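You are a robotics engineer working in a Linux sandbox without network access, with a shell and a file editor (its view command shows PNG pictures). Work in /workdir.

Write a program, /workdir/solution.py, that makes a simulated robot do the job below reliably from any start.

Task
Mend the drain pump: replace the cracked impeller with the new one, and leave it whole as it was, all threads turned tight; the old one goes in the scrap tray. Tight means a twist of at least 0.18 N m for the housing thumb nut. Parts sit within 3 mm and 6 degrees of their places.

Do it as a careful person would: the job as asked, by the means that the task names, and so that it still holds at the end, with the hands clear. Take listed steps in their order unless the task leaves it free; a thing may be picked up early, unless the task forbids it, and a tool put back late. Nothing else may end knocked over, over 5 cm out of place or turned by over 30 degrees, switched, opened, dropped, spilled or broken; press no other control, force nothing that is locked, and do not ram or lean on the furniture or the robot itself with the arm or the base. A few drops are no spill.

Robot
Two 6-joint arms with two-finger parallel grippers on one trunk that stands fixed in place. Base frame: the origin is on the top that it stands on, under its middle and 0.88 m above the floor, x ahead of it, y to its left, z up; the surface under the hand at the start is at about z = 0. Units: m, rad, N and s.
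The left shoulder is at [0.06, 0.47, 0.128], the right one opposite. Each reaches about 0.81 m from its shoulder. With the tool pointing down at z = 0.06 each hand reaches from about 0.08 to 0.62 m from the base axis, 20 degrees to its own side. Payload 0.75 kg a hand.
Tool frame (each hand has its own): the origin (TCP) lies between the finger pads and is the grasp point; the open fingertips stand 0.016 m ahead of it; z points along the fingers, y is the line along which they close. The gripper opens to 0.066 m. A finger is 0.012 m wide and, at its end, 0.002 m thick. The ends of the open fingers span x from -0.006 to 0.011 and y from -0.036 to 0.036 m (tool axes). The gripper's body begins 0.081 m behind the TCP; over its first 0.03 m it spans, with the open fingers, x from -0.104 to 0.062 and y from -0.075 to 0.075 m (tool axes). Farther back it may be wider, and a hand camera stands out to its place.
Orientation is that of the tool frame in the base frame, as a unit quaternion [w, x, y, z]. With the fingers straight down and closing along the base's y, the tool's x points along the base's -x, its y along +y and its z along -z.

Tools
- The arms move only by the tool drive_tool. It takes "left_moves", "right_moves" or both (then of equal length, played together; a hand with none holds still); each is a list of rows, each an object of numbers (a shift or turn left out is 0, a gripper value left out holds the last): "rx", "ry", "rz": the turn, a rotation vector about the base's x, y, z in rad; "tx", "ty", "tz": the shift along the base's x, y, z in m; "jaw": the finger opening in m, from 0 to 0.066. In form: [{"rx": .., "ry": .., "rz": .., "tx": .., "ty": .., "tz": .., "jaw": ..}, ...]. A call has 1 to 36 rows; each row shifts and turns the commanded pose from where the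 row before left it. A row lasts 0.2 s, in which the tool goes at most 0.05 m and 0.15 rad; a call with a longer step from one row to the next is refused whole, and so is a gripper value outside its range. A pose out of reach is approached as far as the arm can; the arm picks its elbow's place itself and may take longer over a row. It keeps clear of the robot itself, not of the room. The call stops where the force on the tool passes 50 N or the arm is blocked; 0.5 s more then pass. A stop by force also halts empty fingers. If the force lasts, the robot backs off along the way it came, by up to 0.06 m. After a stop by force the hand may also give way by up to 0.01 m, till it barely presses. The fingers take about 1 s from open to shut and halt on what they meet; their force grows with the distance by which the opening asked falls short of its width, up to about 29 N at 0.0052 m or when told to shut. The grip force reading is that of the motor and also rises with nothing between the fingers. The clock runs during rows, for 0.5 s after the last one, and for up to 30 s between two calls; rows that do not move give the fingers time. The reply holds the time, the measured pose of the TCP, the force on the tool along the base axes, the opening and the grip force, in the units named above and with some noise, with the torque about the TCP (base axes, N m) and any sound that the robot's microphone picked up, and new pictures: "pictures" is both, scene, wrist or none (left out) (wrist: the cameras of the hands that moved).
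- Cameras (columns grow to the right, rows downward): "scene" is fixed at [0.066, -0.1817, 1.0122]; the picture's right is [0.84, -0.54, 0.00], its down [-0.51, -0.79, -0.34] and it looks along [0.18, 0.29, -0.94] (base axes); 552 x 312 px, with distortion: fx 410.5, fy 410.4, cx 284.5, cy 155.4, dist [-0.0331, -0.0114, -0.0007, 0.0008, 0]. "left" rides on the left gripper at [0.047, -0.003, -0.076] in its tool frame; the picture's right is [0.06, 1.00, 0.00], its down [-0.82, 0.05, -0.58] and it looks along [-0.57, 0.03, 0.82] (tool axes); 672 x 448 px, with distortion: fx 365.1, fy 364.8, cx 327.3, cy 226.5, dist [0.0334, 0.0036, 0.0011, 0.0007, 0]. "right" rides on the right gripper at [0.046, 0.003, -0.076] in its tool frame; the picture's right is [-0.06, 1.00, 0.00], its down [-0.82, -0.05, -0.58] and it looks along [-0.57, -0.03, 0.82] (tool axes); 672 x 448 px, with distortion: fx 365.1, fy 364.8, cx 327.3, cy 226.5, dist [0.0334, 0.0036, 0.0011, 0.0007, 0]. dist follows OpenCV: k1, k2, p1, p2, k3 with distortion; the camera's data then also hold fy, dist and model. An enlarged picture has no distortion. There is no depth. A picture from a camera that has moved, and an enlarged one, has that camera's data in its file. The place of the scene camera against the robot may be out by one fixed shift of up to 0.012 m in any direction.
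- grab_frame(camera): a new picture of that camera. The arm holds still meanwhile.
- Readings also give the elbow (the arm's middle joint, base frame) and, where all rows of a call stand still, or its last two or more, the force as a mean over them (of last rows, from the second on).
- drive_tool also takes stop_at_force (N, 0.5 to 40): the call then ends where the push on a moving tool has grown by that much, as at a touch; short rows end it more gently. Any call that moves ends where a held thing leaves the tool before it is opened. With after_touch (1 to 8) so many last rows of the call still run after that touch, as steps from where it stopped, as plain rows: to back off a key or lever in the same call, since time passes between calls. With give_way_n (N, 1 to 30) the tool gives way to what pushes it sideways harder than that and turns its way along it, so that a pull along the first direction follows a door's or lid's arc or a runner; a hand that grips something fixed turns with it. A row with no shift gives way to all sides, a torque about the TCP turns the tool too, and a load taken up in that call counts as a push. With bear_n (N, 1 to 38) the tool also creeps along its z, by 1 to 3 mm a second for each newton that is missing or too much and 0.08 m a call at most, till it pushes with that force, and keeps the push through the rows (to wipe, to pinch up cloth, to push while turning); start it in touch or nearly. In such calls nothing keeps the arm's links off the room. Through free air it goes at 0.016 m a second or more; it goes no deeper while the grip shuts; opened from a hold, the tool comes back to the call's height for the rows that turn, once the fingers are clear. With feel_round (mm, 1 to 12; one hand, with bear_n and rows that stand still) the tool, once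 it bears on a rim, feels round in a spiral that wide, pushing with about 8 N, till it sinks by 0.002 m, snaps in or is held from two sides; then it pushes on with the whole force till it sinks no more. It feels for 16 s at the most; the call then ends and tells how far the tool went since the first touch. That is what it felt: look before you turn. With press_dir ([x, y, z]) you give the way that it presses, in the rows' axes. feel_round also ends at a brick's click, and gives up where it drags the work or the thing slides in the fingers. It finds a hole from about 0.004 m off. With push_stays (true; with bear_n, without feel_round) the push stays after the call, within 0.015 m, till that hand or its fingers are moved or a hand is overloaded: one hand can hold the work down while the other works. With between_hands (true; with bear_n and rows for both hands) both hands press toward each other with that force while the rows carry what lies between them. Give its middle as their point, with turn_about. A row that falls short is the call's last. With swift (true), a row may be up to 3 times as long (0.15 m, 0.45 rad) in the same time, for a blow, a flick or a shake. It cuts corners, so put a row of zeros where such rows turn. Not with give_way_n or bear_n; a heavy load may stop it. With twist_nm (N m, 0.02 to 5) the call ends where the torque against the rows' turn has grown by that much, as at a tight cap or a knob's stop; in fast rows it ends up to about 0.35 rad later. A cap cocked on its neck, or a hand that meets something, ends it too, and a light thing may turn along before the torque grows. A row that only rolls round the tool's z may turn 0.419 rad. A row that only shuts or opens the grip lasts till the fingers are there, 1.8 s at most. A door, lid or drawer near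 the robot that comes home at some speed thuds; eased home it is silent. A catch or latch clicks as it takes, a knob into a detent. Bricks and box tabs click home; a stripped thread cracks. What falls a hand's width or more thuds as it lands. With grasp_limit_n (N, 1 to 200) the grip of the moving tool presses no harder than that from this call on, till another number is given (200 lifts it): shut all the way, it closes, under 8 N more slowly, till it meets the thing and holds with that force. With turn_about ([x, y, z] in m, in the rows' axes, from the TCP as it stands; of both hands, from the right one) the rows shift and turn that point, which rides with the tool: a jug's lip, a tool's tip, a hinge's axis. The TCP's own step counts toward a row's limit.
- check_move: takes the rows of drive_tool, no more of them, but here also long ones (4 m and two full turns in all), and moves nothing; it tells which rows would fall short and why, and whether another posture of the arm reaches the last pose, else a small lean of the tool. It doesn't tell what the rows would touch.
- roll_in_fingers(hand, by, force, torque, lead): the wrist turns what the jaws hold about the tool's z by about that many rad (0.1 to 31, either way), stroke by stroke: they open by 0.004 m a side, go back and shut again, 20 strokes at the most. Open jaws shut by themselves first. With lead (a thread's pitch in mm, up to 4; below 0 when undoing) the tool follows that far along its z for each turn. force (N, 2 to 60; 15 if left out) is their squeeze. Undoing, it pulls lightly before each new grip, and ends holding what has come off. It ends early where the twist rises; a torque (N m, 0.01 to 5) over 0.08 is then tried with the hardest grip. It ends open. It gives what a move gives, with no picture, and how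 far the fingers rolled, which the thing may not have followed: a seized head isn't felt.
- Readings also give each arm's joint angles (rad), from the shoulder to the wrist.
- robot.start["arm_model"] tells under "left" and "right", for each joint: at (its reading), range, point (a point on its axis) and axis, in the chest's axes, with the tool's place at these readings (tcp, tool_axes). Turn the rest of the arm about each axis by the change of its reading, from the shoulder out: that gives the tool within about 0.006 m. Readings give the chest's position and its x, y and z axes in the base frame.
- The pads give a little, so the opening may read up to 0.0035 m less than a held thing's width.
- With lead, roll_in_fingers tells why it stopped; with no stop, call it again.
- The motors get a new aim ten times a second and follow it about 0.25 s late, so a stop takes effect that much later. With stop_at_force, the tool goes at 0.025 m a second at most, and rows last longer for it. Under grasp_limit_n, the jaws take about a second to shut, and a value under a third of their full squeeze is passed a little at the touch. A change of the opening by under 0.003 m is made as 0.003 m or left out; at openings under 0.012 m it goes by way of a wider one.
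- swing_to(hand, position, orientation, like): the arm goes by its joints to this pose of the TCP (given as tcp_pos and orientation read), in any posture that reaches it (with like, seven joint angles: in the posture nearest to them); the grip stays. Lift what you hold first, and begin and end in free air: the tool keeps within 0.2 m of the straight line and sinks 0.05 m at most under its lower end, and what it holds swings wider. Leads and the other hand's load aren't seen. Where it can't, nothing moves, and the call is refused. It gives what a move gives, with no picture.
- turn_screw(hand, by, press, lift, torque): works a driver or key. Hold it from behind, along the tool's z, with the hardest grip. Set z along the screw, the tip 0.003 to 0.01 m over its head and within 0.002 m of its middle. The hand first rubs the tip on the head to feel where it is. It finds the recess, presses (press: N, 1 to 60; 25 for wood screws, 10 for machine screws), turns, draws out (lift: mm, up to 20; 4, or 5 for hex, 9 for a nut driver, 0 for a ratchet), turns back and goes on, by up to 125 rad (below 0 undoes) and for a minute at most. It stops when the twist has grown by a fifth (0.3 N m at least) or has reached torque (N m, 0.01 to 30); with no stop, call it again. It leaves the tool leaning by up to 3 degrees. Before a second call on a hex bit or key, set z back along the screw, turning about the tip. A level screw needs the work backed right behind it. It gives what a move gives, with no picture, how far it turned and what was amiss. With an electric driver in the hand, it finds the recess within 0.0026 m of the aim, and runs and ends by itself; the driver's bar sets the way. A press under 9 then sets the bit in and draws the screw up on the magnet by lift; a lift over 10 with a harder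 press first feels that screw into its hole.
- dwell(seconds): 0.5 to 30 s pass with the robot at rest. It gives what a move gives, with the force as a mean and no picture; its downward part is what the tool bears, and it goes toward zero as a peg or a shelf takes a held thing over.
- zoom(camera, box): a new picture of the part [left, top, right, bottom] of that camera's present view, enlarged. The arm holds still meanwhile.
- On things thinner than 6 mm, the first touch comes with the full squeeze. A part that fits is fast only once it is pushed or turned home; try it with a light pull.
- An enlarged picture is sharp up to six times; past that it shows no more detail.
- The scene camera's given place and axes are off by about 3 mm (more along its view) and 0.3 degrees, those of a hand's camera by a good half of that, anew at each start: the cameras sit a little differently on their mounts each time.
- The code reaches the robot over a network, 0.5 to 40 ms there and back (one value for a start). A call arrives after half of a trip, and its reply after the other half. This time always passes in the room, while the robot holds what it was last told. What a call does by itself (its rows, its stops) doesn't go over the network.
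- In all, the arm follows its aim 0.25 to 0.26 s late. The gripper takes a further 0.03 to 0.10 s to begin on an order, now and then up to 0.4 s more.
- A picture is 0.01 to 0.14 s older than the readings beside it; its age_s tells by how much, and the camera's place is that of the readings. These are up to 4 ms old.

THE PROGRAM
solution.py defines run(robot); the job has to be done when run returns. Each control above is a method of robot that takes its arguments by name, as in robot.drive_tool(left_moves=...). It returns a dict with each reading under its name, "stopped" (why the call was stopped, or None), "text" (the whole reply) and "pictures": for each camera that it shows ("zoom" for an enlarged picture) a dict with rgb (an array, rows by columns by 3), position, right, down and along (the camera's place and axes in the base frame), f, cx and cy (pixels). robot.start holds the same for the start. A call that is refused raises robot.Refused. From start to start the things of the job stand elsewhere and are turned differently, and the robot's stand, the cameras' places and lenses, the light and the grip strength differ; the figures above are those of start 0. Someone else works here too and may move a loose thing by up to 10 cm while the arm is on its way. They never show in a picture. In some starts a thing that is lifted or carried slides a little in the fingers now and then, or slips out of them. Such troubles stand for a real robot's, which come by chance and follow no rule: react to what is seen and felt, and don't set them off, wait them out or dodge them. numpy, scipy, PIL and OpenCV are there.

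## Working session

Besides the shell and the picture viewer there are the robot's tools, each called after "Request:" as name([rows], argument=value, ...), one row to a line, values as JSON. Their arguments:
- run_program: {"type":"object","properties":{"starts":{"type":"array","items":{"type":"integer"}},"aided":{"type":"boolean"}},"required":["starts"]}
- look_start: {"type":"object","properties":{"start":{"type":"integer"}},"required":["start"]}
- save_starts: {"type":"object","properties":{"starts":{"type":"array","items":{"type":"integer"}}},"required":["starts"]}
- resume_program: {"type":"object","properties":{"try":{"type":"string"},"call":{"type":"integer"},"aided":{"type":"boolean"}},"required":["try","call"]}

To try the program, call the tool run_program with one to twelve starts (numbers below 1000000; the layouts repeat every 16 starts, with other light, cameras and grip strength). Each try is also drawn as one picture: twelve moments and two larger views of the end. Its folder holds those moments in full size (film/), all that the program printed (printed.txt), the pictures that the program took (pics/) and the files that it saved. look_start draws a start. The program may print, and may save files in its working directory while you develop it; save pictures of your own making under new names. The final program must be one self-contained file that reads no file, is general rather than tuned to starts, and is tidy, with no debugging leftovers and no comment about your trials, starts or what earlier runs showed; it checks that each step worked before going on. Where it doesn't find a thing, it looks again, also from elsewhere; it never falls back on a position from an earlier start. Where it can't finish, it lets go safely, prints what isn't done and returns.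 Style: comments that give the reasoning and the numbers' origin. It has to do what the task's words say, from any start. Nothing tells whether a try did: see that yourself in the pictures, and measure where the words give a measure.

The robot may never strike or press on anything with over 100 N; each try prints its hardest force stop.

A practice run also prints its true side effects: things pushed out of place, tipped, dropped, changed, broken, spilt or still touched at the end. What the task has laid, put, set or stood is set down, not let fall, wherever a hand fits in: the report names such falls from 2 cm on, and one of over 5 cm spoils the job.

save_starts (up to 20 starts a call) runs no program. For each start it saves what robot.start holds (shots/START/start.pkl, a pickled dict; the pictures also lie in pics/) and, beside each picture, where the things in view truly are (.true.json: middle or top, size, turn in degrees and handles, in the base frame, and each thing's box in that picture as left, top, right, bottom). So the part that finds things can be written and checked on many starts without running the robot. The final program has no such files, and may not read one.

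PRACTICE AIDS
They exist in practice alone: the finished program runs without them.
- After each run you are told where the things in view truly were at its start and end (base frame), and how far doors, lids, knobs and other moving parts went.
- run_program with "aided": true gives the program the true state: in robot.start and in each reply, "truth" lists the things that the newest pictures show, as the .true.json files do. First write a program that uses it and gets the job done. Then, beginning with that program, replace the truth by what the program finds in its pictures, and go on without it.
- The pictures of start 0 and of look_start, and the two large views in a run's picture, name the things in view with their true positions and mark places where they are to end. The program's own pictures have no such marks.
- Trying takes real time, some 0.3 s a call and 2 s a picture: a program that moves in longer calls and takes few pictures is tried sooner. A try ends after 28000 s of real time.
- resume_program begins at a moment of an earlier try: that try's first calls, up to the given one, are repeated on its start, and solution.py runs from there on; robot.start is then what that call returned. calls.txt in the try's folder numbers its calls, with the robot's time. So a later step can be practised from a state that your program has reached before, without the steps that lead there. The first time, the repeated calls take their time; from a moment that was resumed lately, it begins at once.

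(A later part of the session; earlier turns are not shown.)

View /workdir/runs/032_start49/film.png

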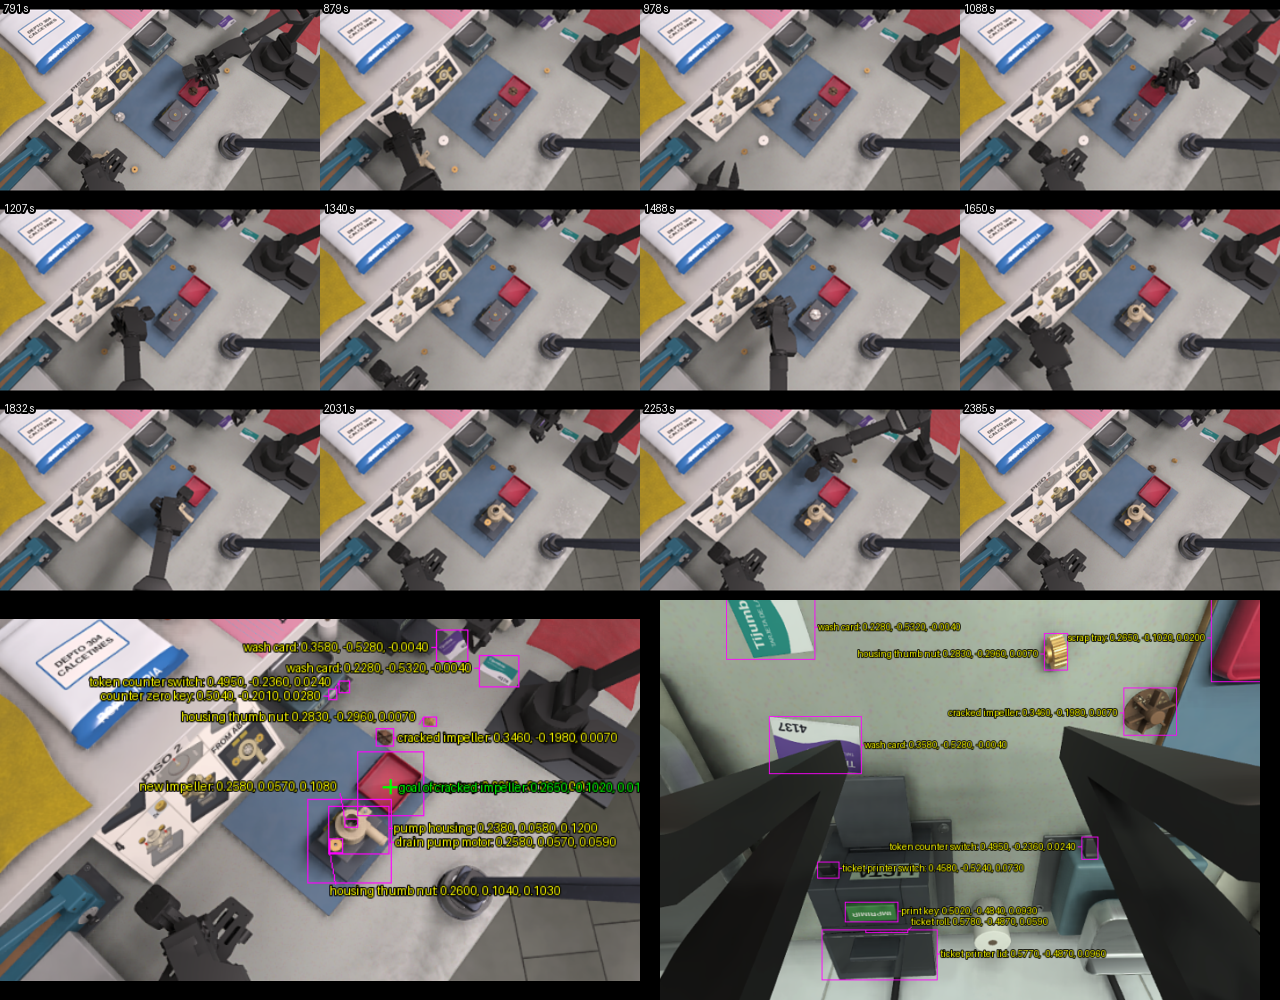

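```bash
cd /workdir; ls; cp -r src src_032; cat src/a_head.py src/b_shapes.py
```

```text
build.py
dev
drop.py
ed.py
go.py
lg.sh
mont.py
pics
runs
shots
solution.py
src
src_025
src_027
start0
tab.py
"""Mend the drain pump: swap the cracked impeller for the new one and close the pump again.

The order of work: undo both thumb nuts, lift off the housing, pull the cracked impeller and lay it
in the scrap tray, push the new one home, put the housing back, and turn both nuts tight.

The hands lie some millimetres and degrees from where they are read, while the impeller and the
housing have about 1 mm of play on their pins. So all close work is steered by the hand cameras:
outline models of the parts are fitted to the edges in a picture, which places the hand against the
pump, and a part in the hand, to about 0.3 mm. No colours are used, as each camera has its own cast.

Poses are 4 x 4 matrices in the base frame. Lengths are in m, except in the shape models (mm).
"""
import copy
import itertools

import cv2
import numpy as np
from numpy.linalg import inv, norm
from scipy.optimize import least_squares
from scipy.spatial.transform import Rotation

MM = 0.001
DEG = np.pi / 180
UP = np.array([0.0, 0.0, 1.0])


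class Setback(Exception):
    """A step did not work out; it is worth another try."""


class GiveUp(Exception):
    """The job cannot be finished."""


# ---------------------------------------------------------------------------------------- poses

def pose(rotation, position):
    T = np.eye(4)
    T[:3, :3], T[:3, 3] = rotation, position
    return T


def shift(x=0.0, y=0.0, z=0.0):
    return pose(np.eye(3), (x, y, z))


def turn(x=0.0, y=0.0, z=0.0):
    """The rotation with this rotation vector."""
    return pose(cv2.Rodrigues(np.array([x, y, z], float))[0], 0)


def apply(T, points):
    return np.asarray(points) @ T[:3, :3].T + T[:3, 3]


def between(A, B):
    """The shift and the rotation vector, along the base axes, that lead from A to B."""
    return np.r_[B[:3, 3] - A[:3, 3], Rotation.from_matrix(B[:3, :3] @ A[:3, :3].T).as_rotvec()]


def moved(T, step):
    """The inverse of between: moved(A, between(A, B)) is B."""
    return pose((turn(*step[3:]) @ T)[:3, :3], T[:3, 3] + step[:3])


def unit(vectors):
    return vectors / (norm(vectors, axis=-1, keepdims=True) + 1e-12)


def heading(vector):
    return np.arctan2(vector[1], vector[0])


def tilt(T):
    return np.arccos(np.clip(T[2, 2], -1, 1))


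def upright(T):
    return shift(*T[:3, 3]) @ turn(z=heading(T[:3, 0]))


DOWN = turn(y=np.pi)  # fingers down, closing along y; the hand's camera then looks toward +x


# --------------------------------------------------------------------------------------- shapes

class Prism:
    """A prism over an anticlockwise polygon, given in mm. A shape model is a list of prisms.

    show names the edges that can be seen in pictures: t(op), b(ottom), s(ides). A solid prism is
    convex and hides what lies behind it. With rounding, it is the core of a body that is so much
    larger all round and whose edges show only against the background.
    """

    def __init__(self, corners, z0, z1, show="tbs", solid=True, rounding=0.0):
        ring = np.c_[corners, np.zeros(len(corners))] * MM
        low, high = z0 * MM * UP, z1 * MM * UP
        faces = unit(np.cross(np.roll(ring, -1, 0) - ring, UP))
        samples = []
        for a, b, face, last in zip(ring, np.roll(ring, -1, 0), faces, np.roll(faces, 1, 0)):
            edges = {"t": (a + high, b + high, UP), "b": (a + low, b + low, -UP),
                     "s": (a + low, a + high, last)}
            for start, end, other in (edges[kind] for kind in show):
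                count = int(np.ceil(norm(end - start) / (2 * MM)))
                sharp = not rounding and face @ other < 0.5
                samples += [np.r_[start + (end - start) * (k + 0.5) / count, unit(end - start),
                                  face, other, sharp] for k in range(count)]
        samples = np.array(samples).reshape(-1, 13)
        self.points, self.sharp, self.rounding = samples[:, :3], samples[:, 12] > 0, rounding * MM
        self.vectors = samples[:, 3:12].reshape(-1, 3, 3)  # along the edge; its two faces' normals
        self.solid = solid
        ring = ring[::max(1, len(ring) // 16)]  # 16 sides are enough for hiding things
        self.hull = np.vstack([ring + low, ring + high])
        self.normals = np.vstack([unit(np.cross(np.roll(ring, -1, 0) - ring, UP)), -UP, UP])
        self.anchors = np.vstack([ring, low, high])

    def placed(self, T):
        other = copy.copy(self)
        other.points, other.hull, other.anchors = (
            apply(T, p) for p in (self.points, self.hull, self.anchors))
        other.vectors, other.normals = (v @ T[:3, :3].T for v in (self.vectors, self.normals))
        return other

    def edges(self, eye):
        """Points on the edges that face the eye, and the edges' directions there."""
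        sight = eye - self.points
        facing = (np.einsum("ijk,ik->ij", self.vectors[:, 1:], sight) > 0).sum(1)
        seen = (facing == 1) | (facing == 2) & self.sharp
        points, vectors = self.points[seen], self.vectors[seen]
        if self.rounding:
            out = unit(np.cross(sight[seen], vectors[:, 0]))
            side = np.sign((out * vectors[:, 1:].sum(1)).sum(1, keepdims=True))
            points = points + self.rounding * side * out
        return points, vectors[:, 0]

    def heights(self, points):
        """How far each point lies outside each face."""
        return points @ self.normals.T - (self.normals * self.anchors).sum(1)

    def hides(self, points, eye):
        """Which of the points' lines of sight pass more than 0.3 mm deep through this prism."""
        room = -self.heights(points) - 0.3 * MM
        rate = (eye - points) @ self.normals.T + 1e-15
        crossing = room / rate
        return np.where(rate < 0, crossing, 0).max(1) < np.where(rate > 0, crossing, 1).min(1)


def cylinder(radius, z0, z1, show="tbs", solid=True):
    angles = np.linspace(0, 2 * np.pi, max(16, int(3.2 * radius)), endpoint=False)
    return Prism(radius * np.c_[np.cos(angles), np.sin(angles)], z0, z1, show, solid)


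def box(x0, x1, y0, y1, z0, z1, show="tbs", solid=True, rounding=0.0):
    r = rounding
    corners = [(x0 + r, y0 + r), (x1 - r, y0 + r), (x1 - r, y1 - r), (x0 + r, y1 - r)]
    return Prism(corners, z0 + r, z1 - r, show, solid, rounding)


def rounded(x, y, radius):
    """The corners of a rectangle that reaches to x and y each way and is rounded off."""
    angles = np.arange(11.25, 360, 22.5) * DEG
    circle = np.c_[np.cos(angles), np.sin(angles)]
    return radius * circle + np.sign(circle) * (x - radius, y - radius)


def knurl():
    """A thumb nut's rim of 18 trapezoid teeth."""
    angles = (20 * np.arange(18)[:, None] + [-7, -3, 3, 7]).ravel() * DEG
    radii = np.tile([12.05, 13.25, 13.25, 12.05], 18)
    return Prism(np.c_[radii * np.cos(angles), radii * np.sin(angles)], 4, 14, "tb", solid=False)


def placed(T, model):
    return [prism.placed(T) for prism in model]


def outline(model, T, eye, thin=1):
    """The visible edge points of a model at pose T (each thin-th), with the edges' directions."""
    eye = apply(inv(T), eye)
    points, along = (np.vstack(x)[::thin] for x in zip(*(prism.edges(eye) for prism in model)))
    for prism in model:
        if prism.solid:
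            seen = ~prism.hides(points, eye)
            points, along = points[seen], along[seen]
    return apply(T, points), along @ T[:3, :3].T


# The sizes are measured from close pictures of the parts. The pump's frame has its origin where the
# shaft meets the top of the motor's plate; the studs lie along y and the outlet points along -x.
# Each loose part has its origin in the middle of its underside.
BOARD_DROP, TABLE_DROP = 82 * MM, 94 * MM  # from the plate down to the work board and to the table
STUD_Y, STUD_TOP, SHAFT_TOP = 47 * MM, 17 * MM, 21.5 * MM
MOTOR = [
    box(-55, 55, -75, 75, -82, -64, "ts", rounding=2),  # foot
    box(-26, 54, -34, 34, -68, -25, ""),  # core and coil
    box(-38, 38, -58, 58, -7, 0, rounding=2),  # plate
    cylinder(26.3, 0, 3.4, "t"), cylinder(26.9, 0, 2.4, "t"),  # boss and its sealing ring
    cylinder(2.9, 7, 20.5, "ts"), cylinder(5.5, 5, 7),  # shaft and its washer
    Prism([(-29, -34), (-29, -26.7), (-36.4, -30.3)], 0, 0, "t", solid=False),  # painted arrow
    *(cylinder(2.9, 0, 15.8).placed(shift(y=y)) for y in (STUD_Y, -STUD_Y)),
]
HOUSING = [
    cylinder(31, 0, 35.6), cylinder(27, 0, 30, "b", solid=False),  # body and its mouth
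    box(-10, 10, -57, -26.5, 0, 6.8), box(-10, 10, 26.5, 57, 0, 6.8),  # ears, with their holes
    *(cylinder(3.6, 0, 6.8, solid=False, show="tb").placed(shift(y=y)) for y in (STUD_Y, -STUD_Y)),
    cylinder(16, 35.6, 54, "bs"), cylinder(16.9, 55, 57, "s"),  # neck and its bead
    cylinder(16, 50, 61.8, "t"), cylinder(13, 50, 61.8, "t", solid=False),  # its rim
    box(-26, -10, -29, -10, 9, 29, ""),  # root of the outlet
    *placed(shift(0, -18.6 * MM, 19 * MM) @ turn(y=-np.pi / 2),  # outlet
            [cylinder(10, 30, 63, "s"), cylinder(10, 0, 71.6, "t"),
             cylinder(7.5, 60, 71.6, "t", solid=False)]),
]
NUT = [knurl(), cylinder(12.2, 4, 14, ""), cylinder(13.2, 4, 14, "s", solid=False),
       cylinder(7.1, 0.3, 4, "bs"), cylinder(3.36, 0.3, 14, "tb", solid=False)]  # collar and hole
IMPELLER = [cylinder(21.1, 0, 1.3), cylinder(2.7, 0, 15, "b", solid=False),  # disc and bore
            cylinder(6.55, 1.3, 22.4, "ts"),  # hub and six vanes
            *(box(5, 20.6, -0.96, 0.96, 1.3, 11.7, "ts").placed(turn(z=(30 + 60 * k) * DEG))
              for k in range(6))]
TRAY = [Prism(rounded(50, 60, 10), 23, 25, "t"), Prism(rounded(47.3, 57.3, 7.3), 4, 25, "t", False),
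        Prism(rounded(47.5, 57.5, 8), 2, 20, "b", False, rounding=2)]
```

```bash
cd /workdir; cat src/c_vision.py
```

```text
# --------------------------------------------------------------------------------------- vision

GOOD_FIT = 0.52  # a right fit finds edges under 0.65 to 0.95 of an outline, a wrong one under 0.4
# Springs that tie a fit's three shifts and three turns to the guess, in square pixels per m or rad squared.
# NEAR_TILT makes a degree weigh as much as ten edge points that are a pixel off.
ANY_POSE, NEAR_TILT, SAME_PLANE = np.array([[0] * 6, [0, 0, 0, 3e4, 3e4, 0], [0, 0, 1e12, 1e10, 1e10, 0]])


class View:
    """A picture without distortion, with the pose T of its camera and a mask of usable pixels."""

    def __init__(self, picture):
        self.f = np.array([picture["f"], picture.get("fy", picture["f"])])
        self.middle = np.array([picture["cx"], picture["cy"]])
        rgb = np.ascontiguousarray(picture["rgb"])
        if picture.get("dist") is not None:
            K = np.vstack([np.c_[np.diag(self.f), self.middle], UP])
            maps = cv2.initUndistortRectifyMap(K, np.array(picture["dist"], float), None, K,
                                               rgb.shape[1::-1], cv2.CV_32FC1)
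            rgb = cv2.remap(rgb, *maps, cv2.INTER_CUBIC, borderMode=cv2.BORDER_REPLICATE)
        axes = np.array([picture["right"], picture["down"], picture["along"]]).T
        self.T = pose(Rotation.from_matrix(axes).as_matrix(), picture["position"])
        self.size = np.array(rgb.shape[1::-1])
        # The square root gives edges in the shade about the weight of those in the light.
        self.image = cv2.GaussianBlur(16 * np.sqrt(rgb.astype(np.float32) + 4), (0, 0), 0.7)
        self.mask = np.zeros(rgb.shape[:2], np.uint8)
        self.mask[8:-8, 14:-14] = 1  # undistorting smears the border
        self.responses = {}

    def pixels(self, points):
        local = (np.asarray(points) - self.T[:3, 3]) @ self.T[:3, :3]
        return local[..., :2] / np.maximum(local[..., 2:], 5 * MM) * self.f + self.middle

    def scale(self, point):
        """Pixels per metre at this point."""
        return self.f[0] / max((point - self.T[:3, 3]) @ self.T[:3, 2], 0.02)

    def at_height(self, pixel, z):
        ray = self.T[:3, :3] @ np.r_[(pixel - self.middle) / self.f, 1]
        return self.T[:3, 3] + ray * (z - self.T[2, 3]) / ray[2]

    def usable(self, pixels):
        column, row = np.clip(pixels, 0, self.size - 1).astype(int).T
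        return self.mask[row, column] > 0

    def plain(self, pixels):
        """For each pixel, whether all round it is in view, and whether no edge runs there.

        Grain and soft shadows change a picture by less than 10 within 7 pixels.
        """
        smooth = cv2.GaussianBlur(self.image, (0, 0), 1.5)
        contrast = cv2.morphologyEx(smooth, cv2.MORPH_GRADIENT, np.ones((7, 7))).max(2)
        column, row = np.clip(pixels, 0, self.size - 1).astype(int).transpose(2, 0, 1)
        return cv2.erode(self.mask, np.ones((15, 15)))[row, column] > 0, contrast[row, column] < 10

    def cover(self, points):
        """Leave out the convex body with these corners, and 4 pixels round it."""
        hull = cv2.convexHull(self.pixels(points).round().astype(np.int32))
        cv2.fillPoly(self.mask, [hull], 0)
        cv2.polylines(self.mask, [hull], True, 0, 8)
        self.responses = {}

    def across(self, points, along):
        """The pixels of edge points, and the directions across the edges in the picture."""
        pixels = self.pixels(points)
        tangent = unit(self.pixels(points + 0.1 * MM * along) - pixels)
        return pixels, tangent[:, ::-1] * [-1, 1]

    def nearest_edges(self, pixels, across, span):
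        """For each pixel, the offset of the best edge within span, and its strength (0: none)."""
        offsets = np.arange(-span - 1, span + 1.1, 0.5)
        lines = pixels[:, None] + offsets[:, None] * across[:, None]
        profile = 0
        for side in (-1.5, 0, 1.5):  # three lines side by side even out the grain
            x, y = (lines + side * across[:, None, ::-1] * [1, -1]).astype(np.float32).T
            profile = profile + cv2.remap(self.image, x.T, y.T, cv2.INTER_LINEAR,
                                          borderMode=cv2.BORDER_REPLICATE) / 3
        slope = np.sqrt(((profile[:, 2:] - profile[:, :-2]) ** 2).mean(2))
        before, here, after, offsets = slope[:, :-2], slope[:, 1:-1], slope[:, 2:], offsets[2:-2]
        peak = (here > before) & (here >= after) & (here > 2)  # grain stays under 2 a pixel
        merit = peak * np.sqrt(here) * np.exp(-(offsets / span) ** 2)
        best = np.arange(len(pixels)), merit.argmax(1)
        a, b, c = before[best], here[best], after[best]
        vertex = np.clip(0.5 * (a - c) / (a - 2 * b + c - 1e-9), -0.5, 0.5)
        return offsets[best[1]] + 0.5 * vertex, b * peak[best]

    def response(self, shrink):
        """How clearly an edge runs across each of 8 directions, in a picture so many times smaller."""
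        if not self.responses:
            smooth = cv2.GaussianBlur(self.image, (0, 0), 0.7)
            dx, dy = (cv2.Sobel(smooth, -1, k, 1 - k, scale=1 / 8) for k in (1, 0))
            slopes = np.array([np.sqrt(((dx * np.cos(a) + dy * np.sin(a)) ** 2).mean(2))
                               for a in np.arange(8) * np.pi / 8], np.float32)
            slopes /= slopes.max(0) + 4  # so that strong edges do not drown faint ones
            self.responses[0] = (slopes - np.roll(slopes, 4, 0)) * self.mask
        if shrink not in self.responses:
            self.responses[shrink] = np.array([cv2.GaussianBlur(r, (0, 0), shrink)[::shrink, ::shrink]
                                               for r in self.responses[0]])
        return self.responses[shrink]


def search(view, model, guesses, span, grain, even=False):
    """Slide each guessed pose by up to span, at its height, to where its outline meets most edges.

    grain is how far the outline may lie off the edges. With even, all directions count about alike, so
    that one long edge does not pass for half of an outline. Returns (merit, pose) pairs, best first.
    """
    found = []
    for T in guesses:
        scale = view.scale(T[:3, 3])
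        shrink = max(1, round(grain * scale))
        reach = int(np.ceil(span * scale / shrink))
        pixels, across = view.across(*outline(model, T, view.T[:3, 3], thin=2))
        seen = (abs(pixels - view.size / 2) < view.size / 2 + reach * shrink).all(1)
        if seen.sum() < 20:
            continue
        column, row = (pixels[seen] / shrink).round().astype(int).T + reach + 1
        direction = (heading(across[seen].T) * 8 / np.pi).round().astype(int) % 8
        padded = np.pad(view.response(shrink), [(0, 0)] + [(2 * reach + 1, 2 * reach + 2)] * 2)
        windows = np.lib.stride_tricks.sliding_window_view(padded, (2 * reach + 1,) * 2, (1, 2))
        weights = 1 / (1 + 30 * even * np.bincount(direction)[direction] / len(direction))
        merit = np.tensordot(weights / weights.sum() * seen.mean(), windows[direction, row, column], 1)
        slide = (np.array(np.unravel_index(merit.argmax(), merit.shape))[::-1] - reach) * shrink
        place = view.at_height(view.pixels(T[:3, 3]) + slide, T[2, 3])
        found.append((merit.max() * np.hypot(1.5, shrink), pose(T[:3, :3], place)))
    return sorted(found, key=lambda entry: -entry[0])


def refine(view, model, T, spans, springs, anchor):
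    """Pull a model's outline onto the nearest edges by robust Gauss-Newton steps."""
    damping = np.diag(springs + ([1e3] * 3 + [10] * 3))
    for span in spans:
        points, along = outline(model, T, view.T[:3, 3])
        pixels, across = view.across(points, along)
        seen = view.usable(pixels)
        if seen.sum() < 7 * (springs == 0).sum():
            return 0.0, T
        local, pixels, across = apply(inv(T), points[seen]), pixels[seen], across[seen]
        offset, strength = view.nearest_edges(pixels, across, span)
        edges = pixels + offset[:, None] * across
        rates = np.array([((view.pixels(points[seen] + 1e-6 * axis) - pixels) * across).sum(1)
                          for axis in np.eye(3)]).T / 1e-6
        J = np.c_[rates, np.cross(points[seen] - T[:3, 3], rates)]
        for _ in range(5):
            miss = ((edges - view.pixels(apply(T, local))) * across).sum(1)
            weighted = J.T * (strength / (strength + 6) / (1 + (4 * miss / span) ** 2))
            T = moved(T, np.linalg.solve(weighted @ J + damping, weighted @ miss + springs * between(T, anchor)))
    return np.mean((abs(miss) < 1) & (strength > 0)), T


def fit(view, model, guesses, springs=ANY_POSE):
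    """The best fit near the guessed poses: the share of the outline that lies on edges, and the pose."""
    fits = [refine(view, model, T, (8, 6, 4, 3, 2, 2), springs, guesses[0]) for T in guesses]
    for a, b, c in (1, 1, 1), (-1, -1, 1), (1, -1, -1), (-1, 1, -1):
        # An outline can catch on a neighbouring edge, so shake it by 1% in depth and 1.5 degrees.
        T = max(fits, key=lambda entry: entry[0])[1]
        shake = np.r_[0.01 * c * (T[:3, 3] - view.T[:3, 3]), 0.02 * a, 0.02 * b, 0]
        fits.append(refine(view, model, moved(T, shake), (6, 4, 3, 2, 2), springs, guesses[0]))
    return max(fits, key=lambda entry: entry[0])


# One finger in the tool frame with the grip shut (mm): three of its edges, and its corners.
FINGER_EDGES = MM * np.array([[(-0.6, 0, 16.3), (-17.3, 4.6, -30)],
                              [(-0.6, -0.1, 16.3), (9.1, -0.1, 16.3)],
                              [(9.1, 2.5, 16.3), (18.6, 21.8, -30)]])
FINGER_HULLS = [MM * np.array(corners) for corners in (
    [(-0.6, 0, 16.3), (9.1, 0, 16.3), (9.1, 2.5, 16.3), (22.7, 30, -50), (-33.5, 9, -75)],
    [(22.7, 30, -50), (30, 60, -60), (-30, 60, -75), (-33.5, 9, -75)])]


def on_fingers(points, opening):
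    """These points of the finger model, on each of the two fingers."""
    return [(points + [0, opening / 2, 0]) * [1, side, 1] for side in (1, -1)]


def find_mount(view, mount, opening):
    """Correct a camera's pose on its hand, which is up to 4 mm off, by where it sees the fingers."""
    ends = np.vstack(on_fingers(FINGER_EDGES, opening))
    points = np.linspace(ends[:, 0], ends[:, 1], 18)[1:-1].reshape(-1, 3)
    along = np.tile(unit(ends[:, 1] - ends[:, 0]), (16, 1))

    def seen_after(step):
        view.T = moved(mount, step)
        return view.across(points, along)

    def misses(step, edges, across):
        return np.r_[((edges - seen_after(step)[0]) * across).sum(1), 300 * step]

    grid = itertools.product(*(np.linspace(-4 * MM, 4 * MM, count) for count in (9, 11, 5)))
    step = max((np.r_[offset, 0, 0, 0] for offset in grid),
               key=lambda s: np.minimum(view.nearest_edges(*seen_after(s), 2)[1], 25).mean())
    for span in (8, 4, 2):
        pixels, across = seen_after(step)
        offset, strength = view.nearest_edges(pixels, across, span)
        found = pixels + offset[:, None] * across, across * (strength > 6)[:, None]
        step = least_squares(misses, step, args=found, loss="soft_l1", f_scale=0.5, x_scale=MM).x
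    return moved(mount, step)
```

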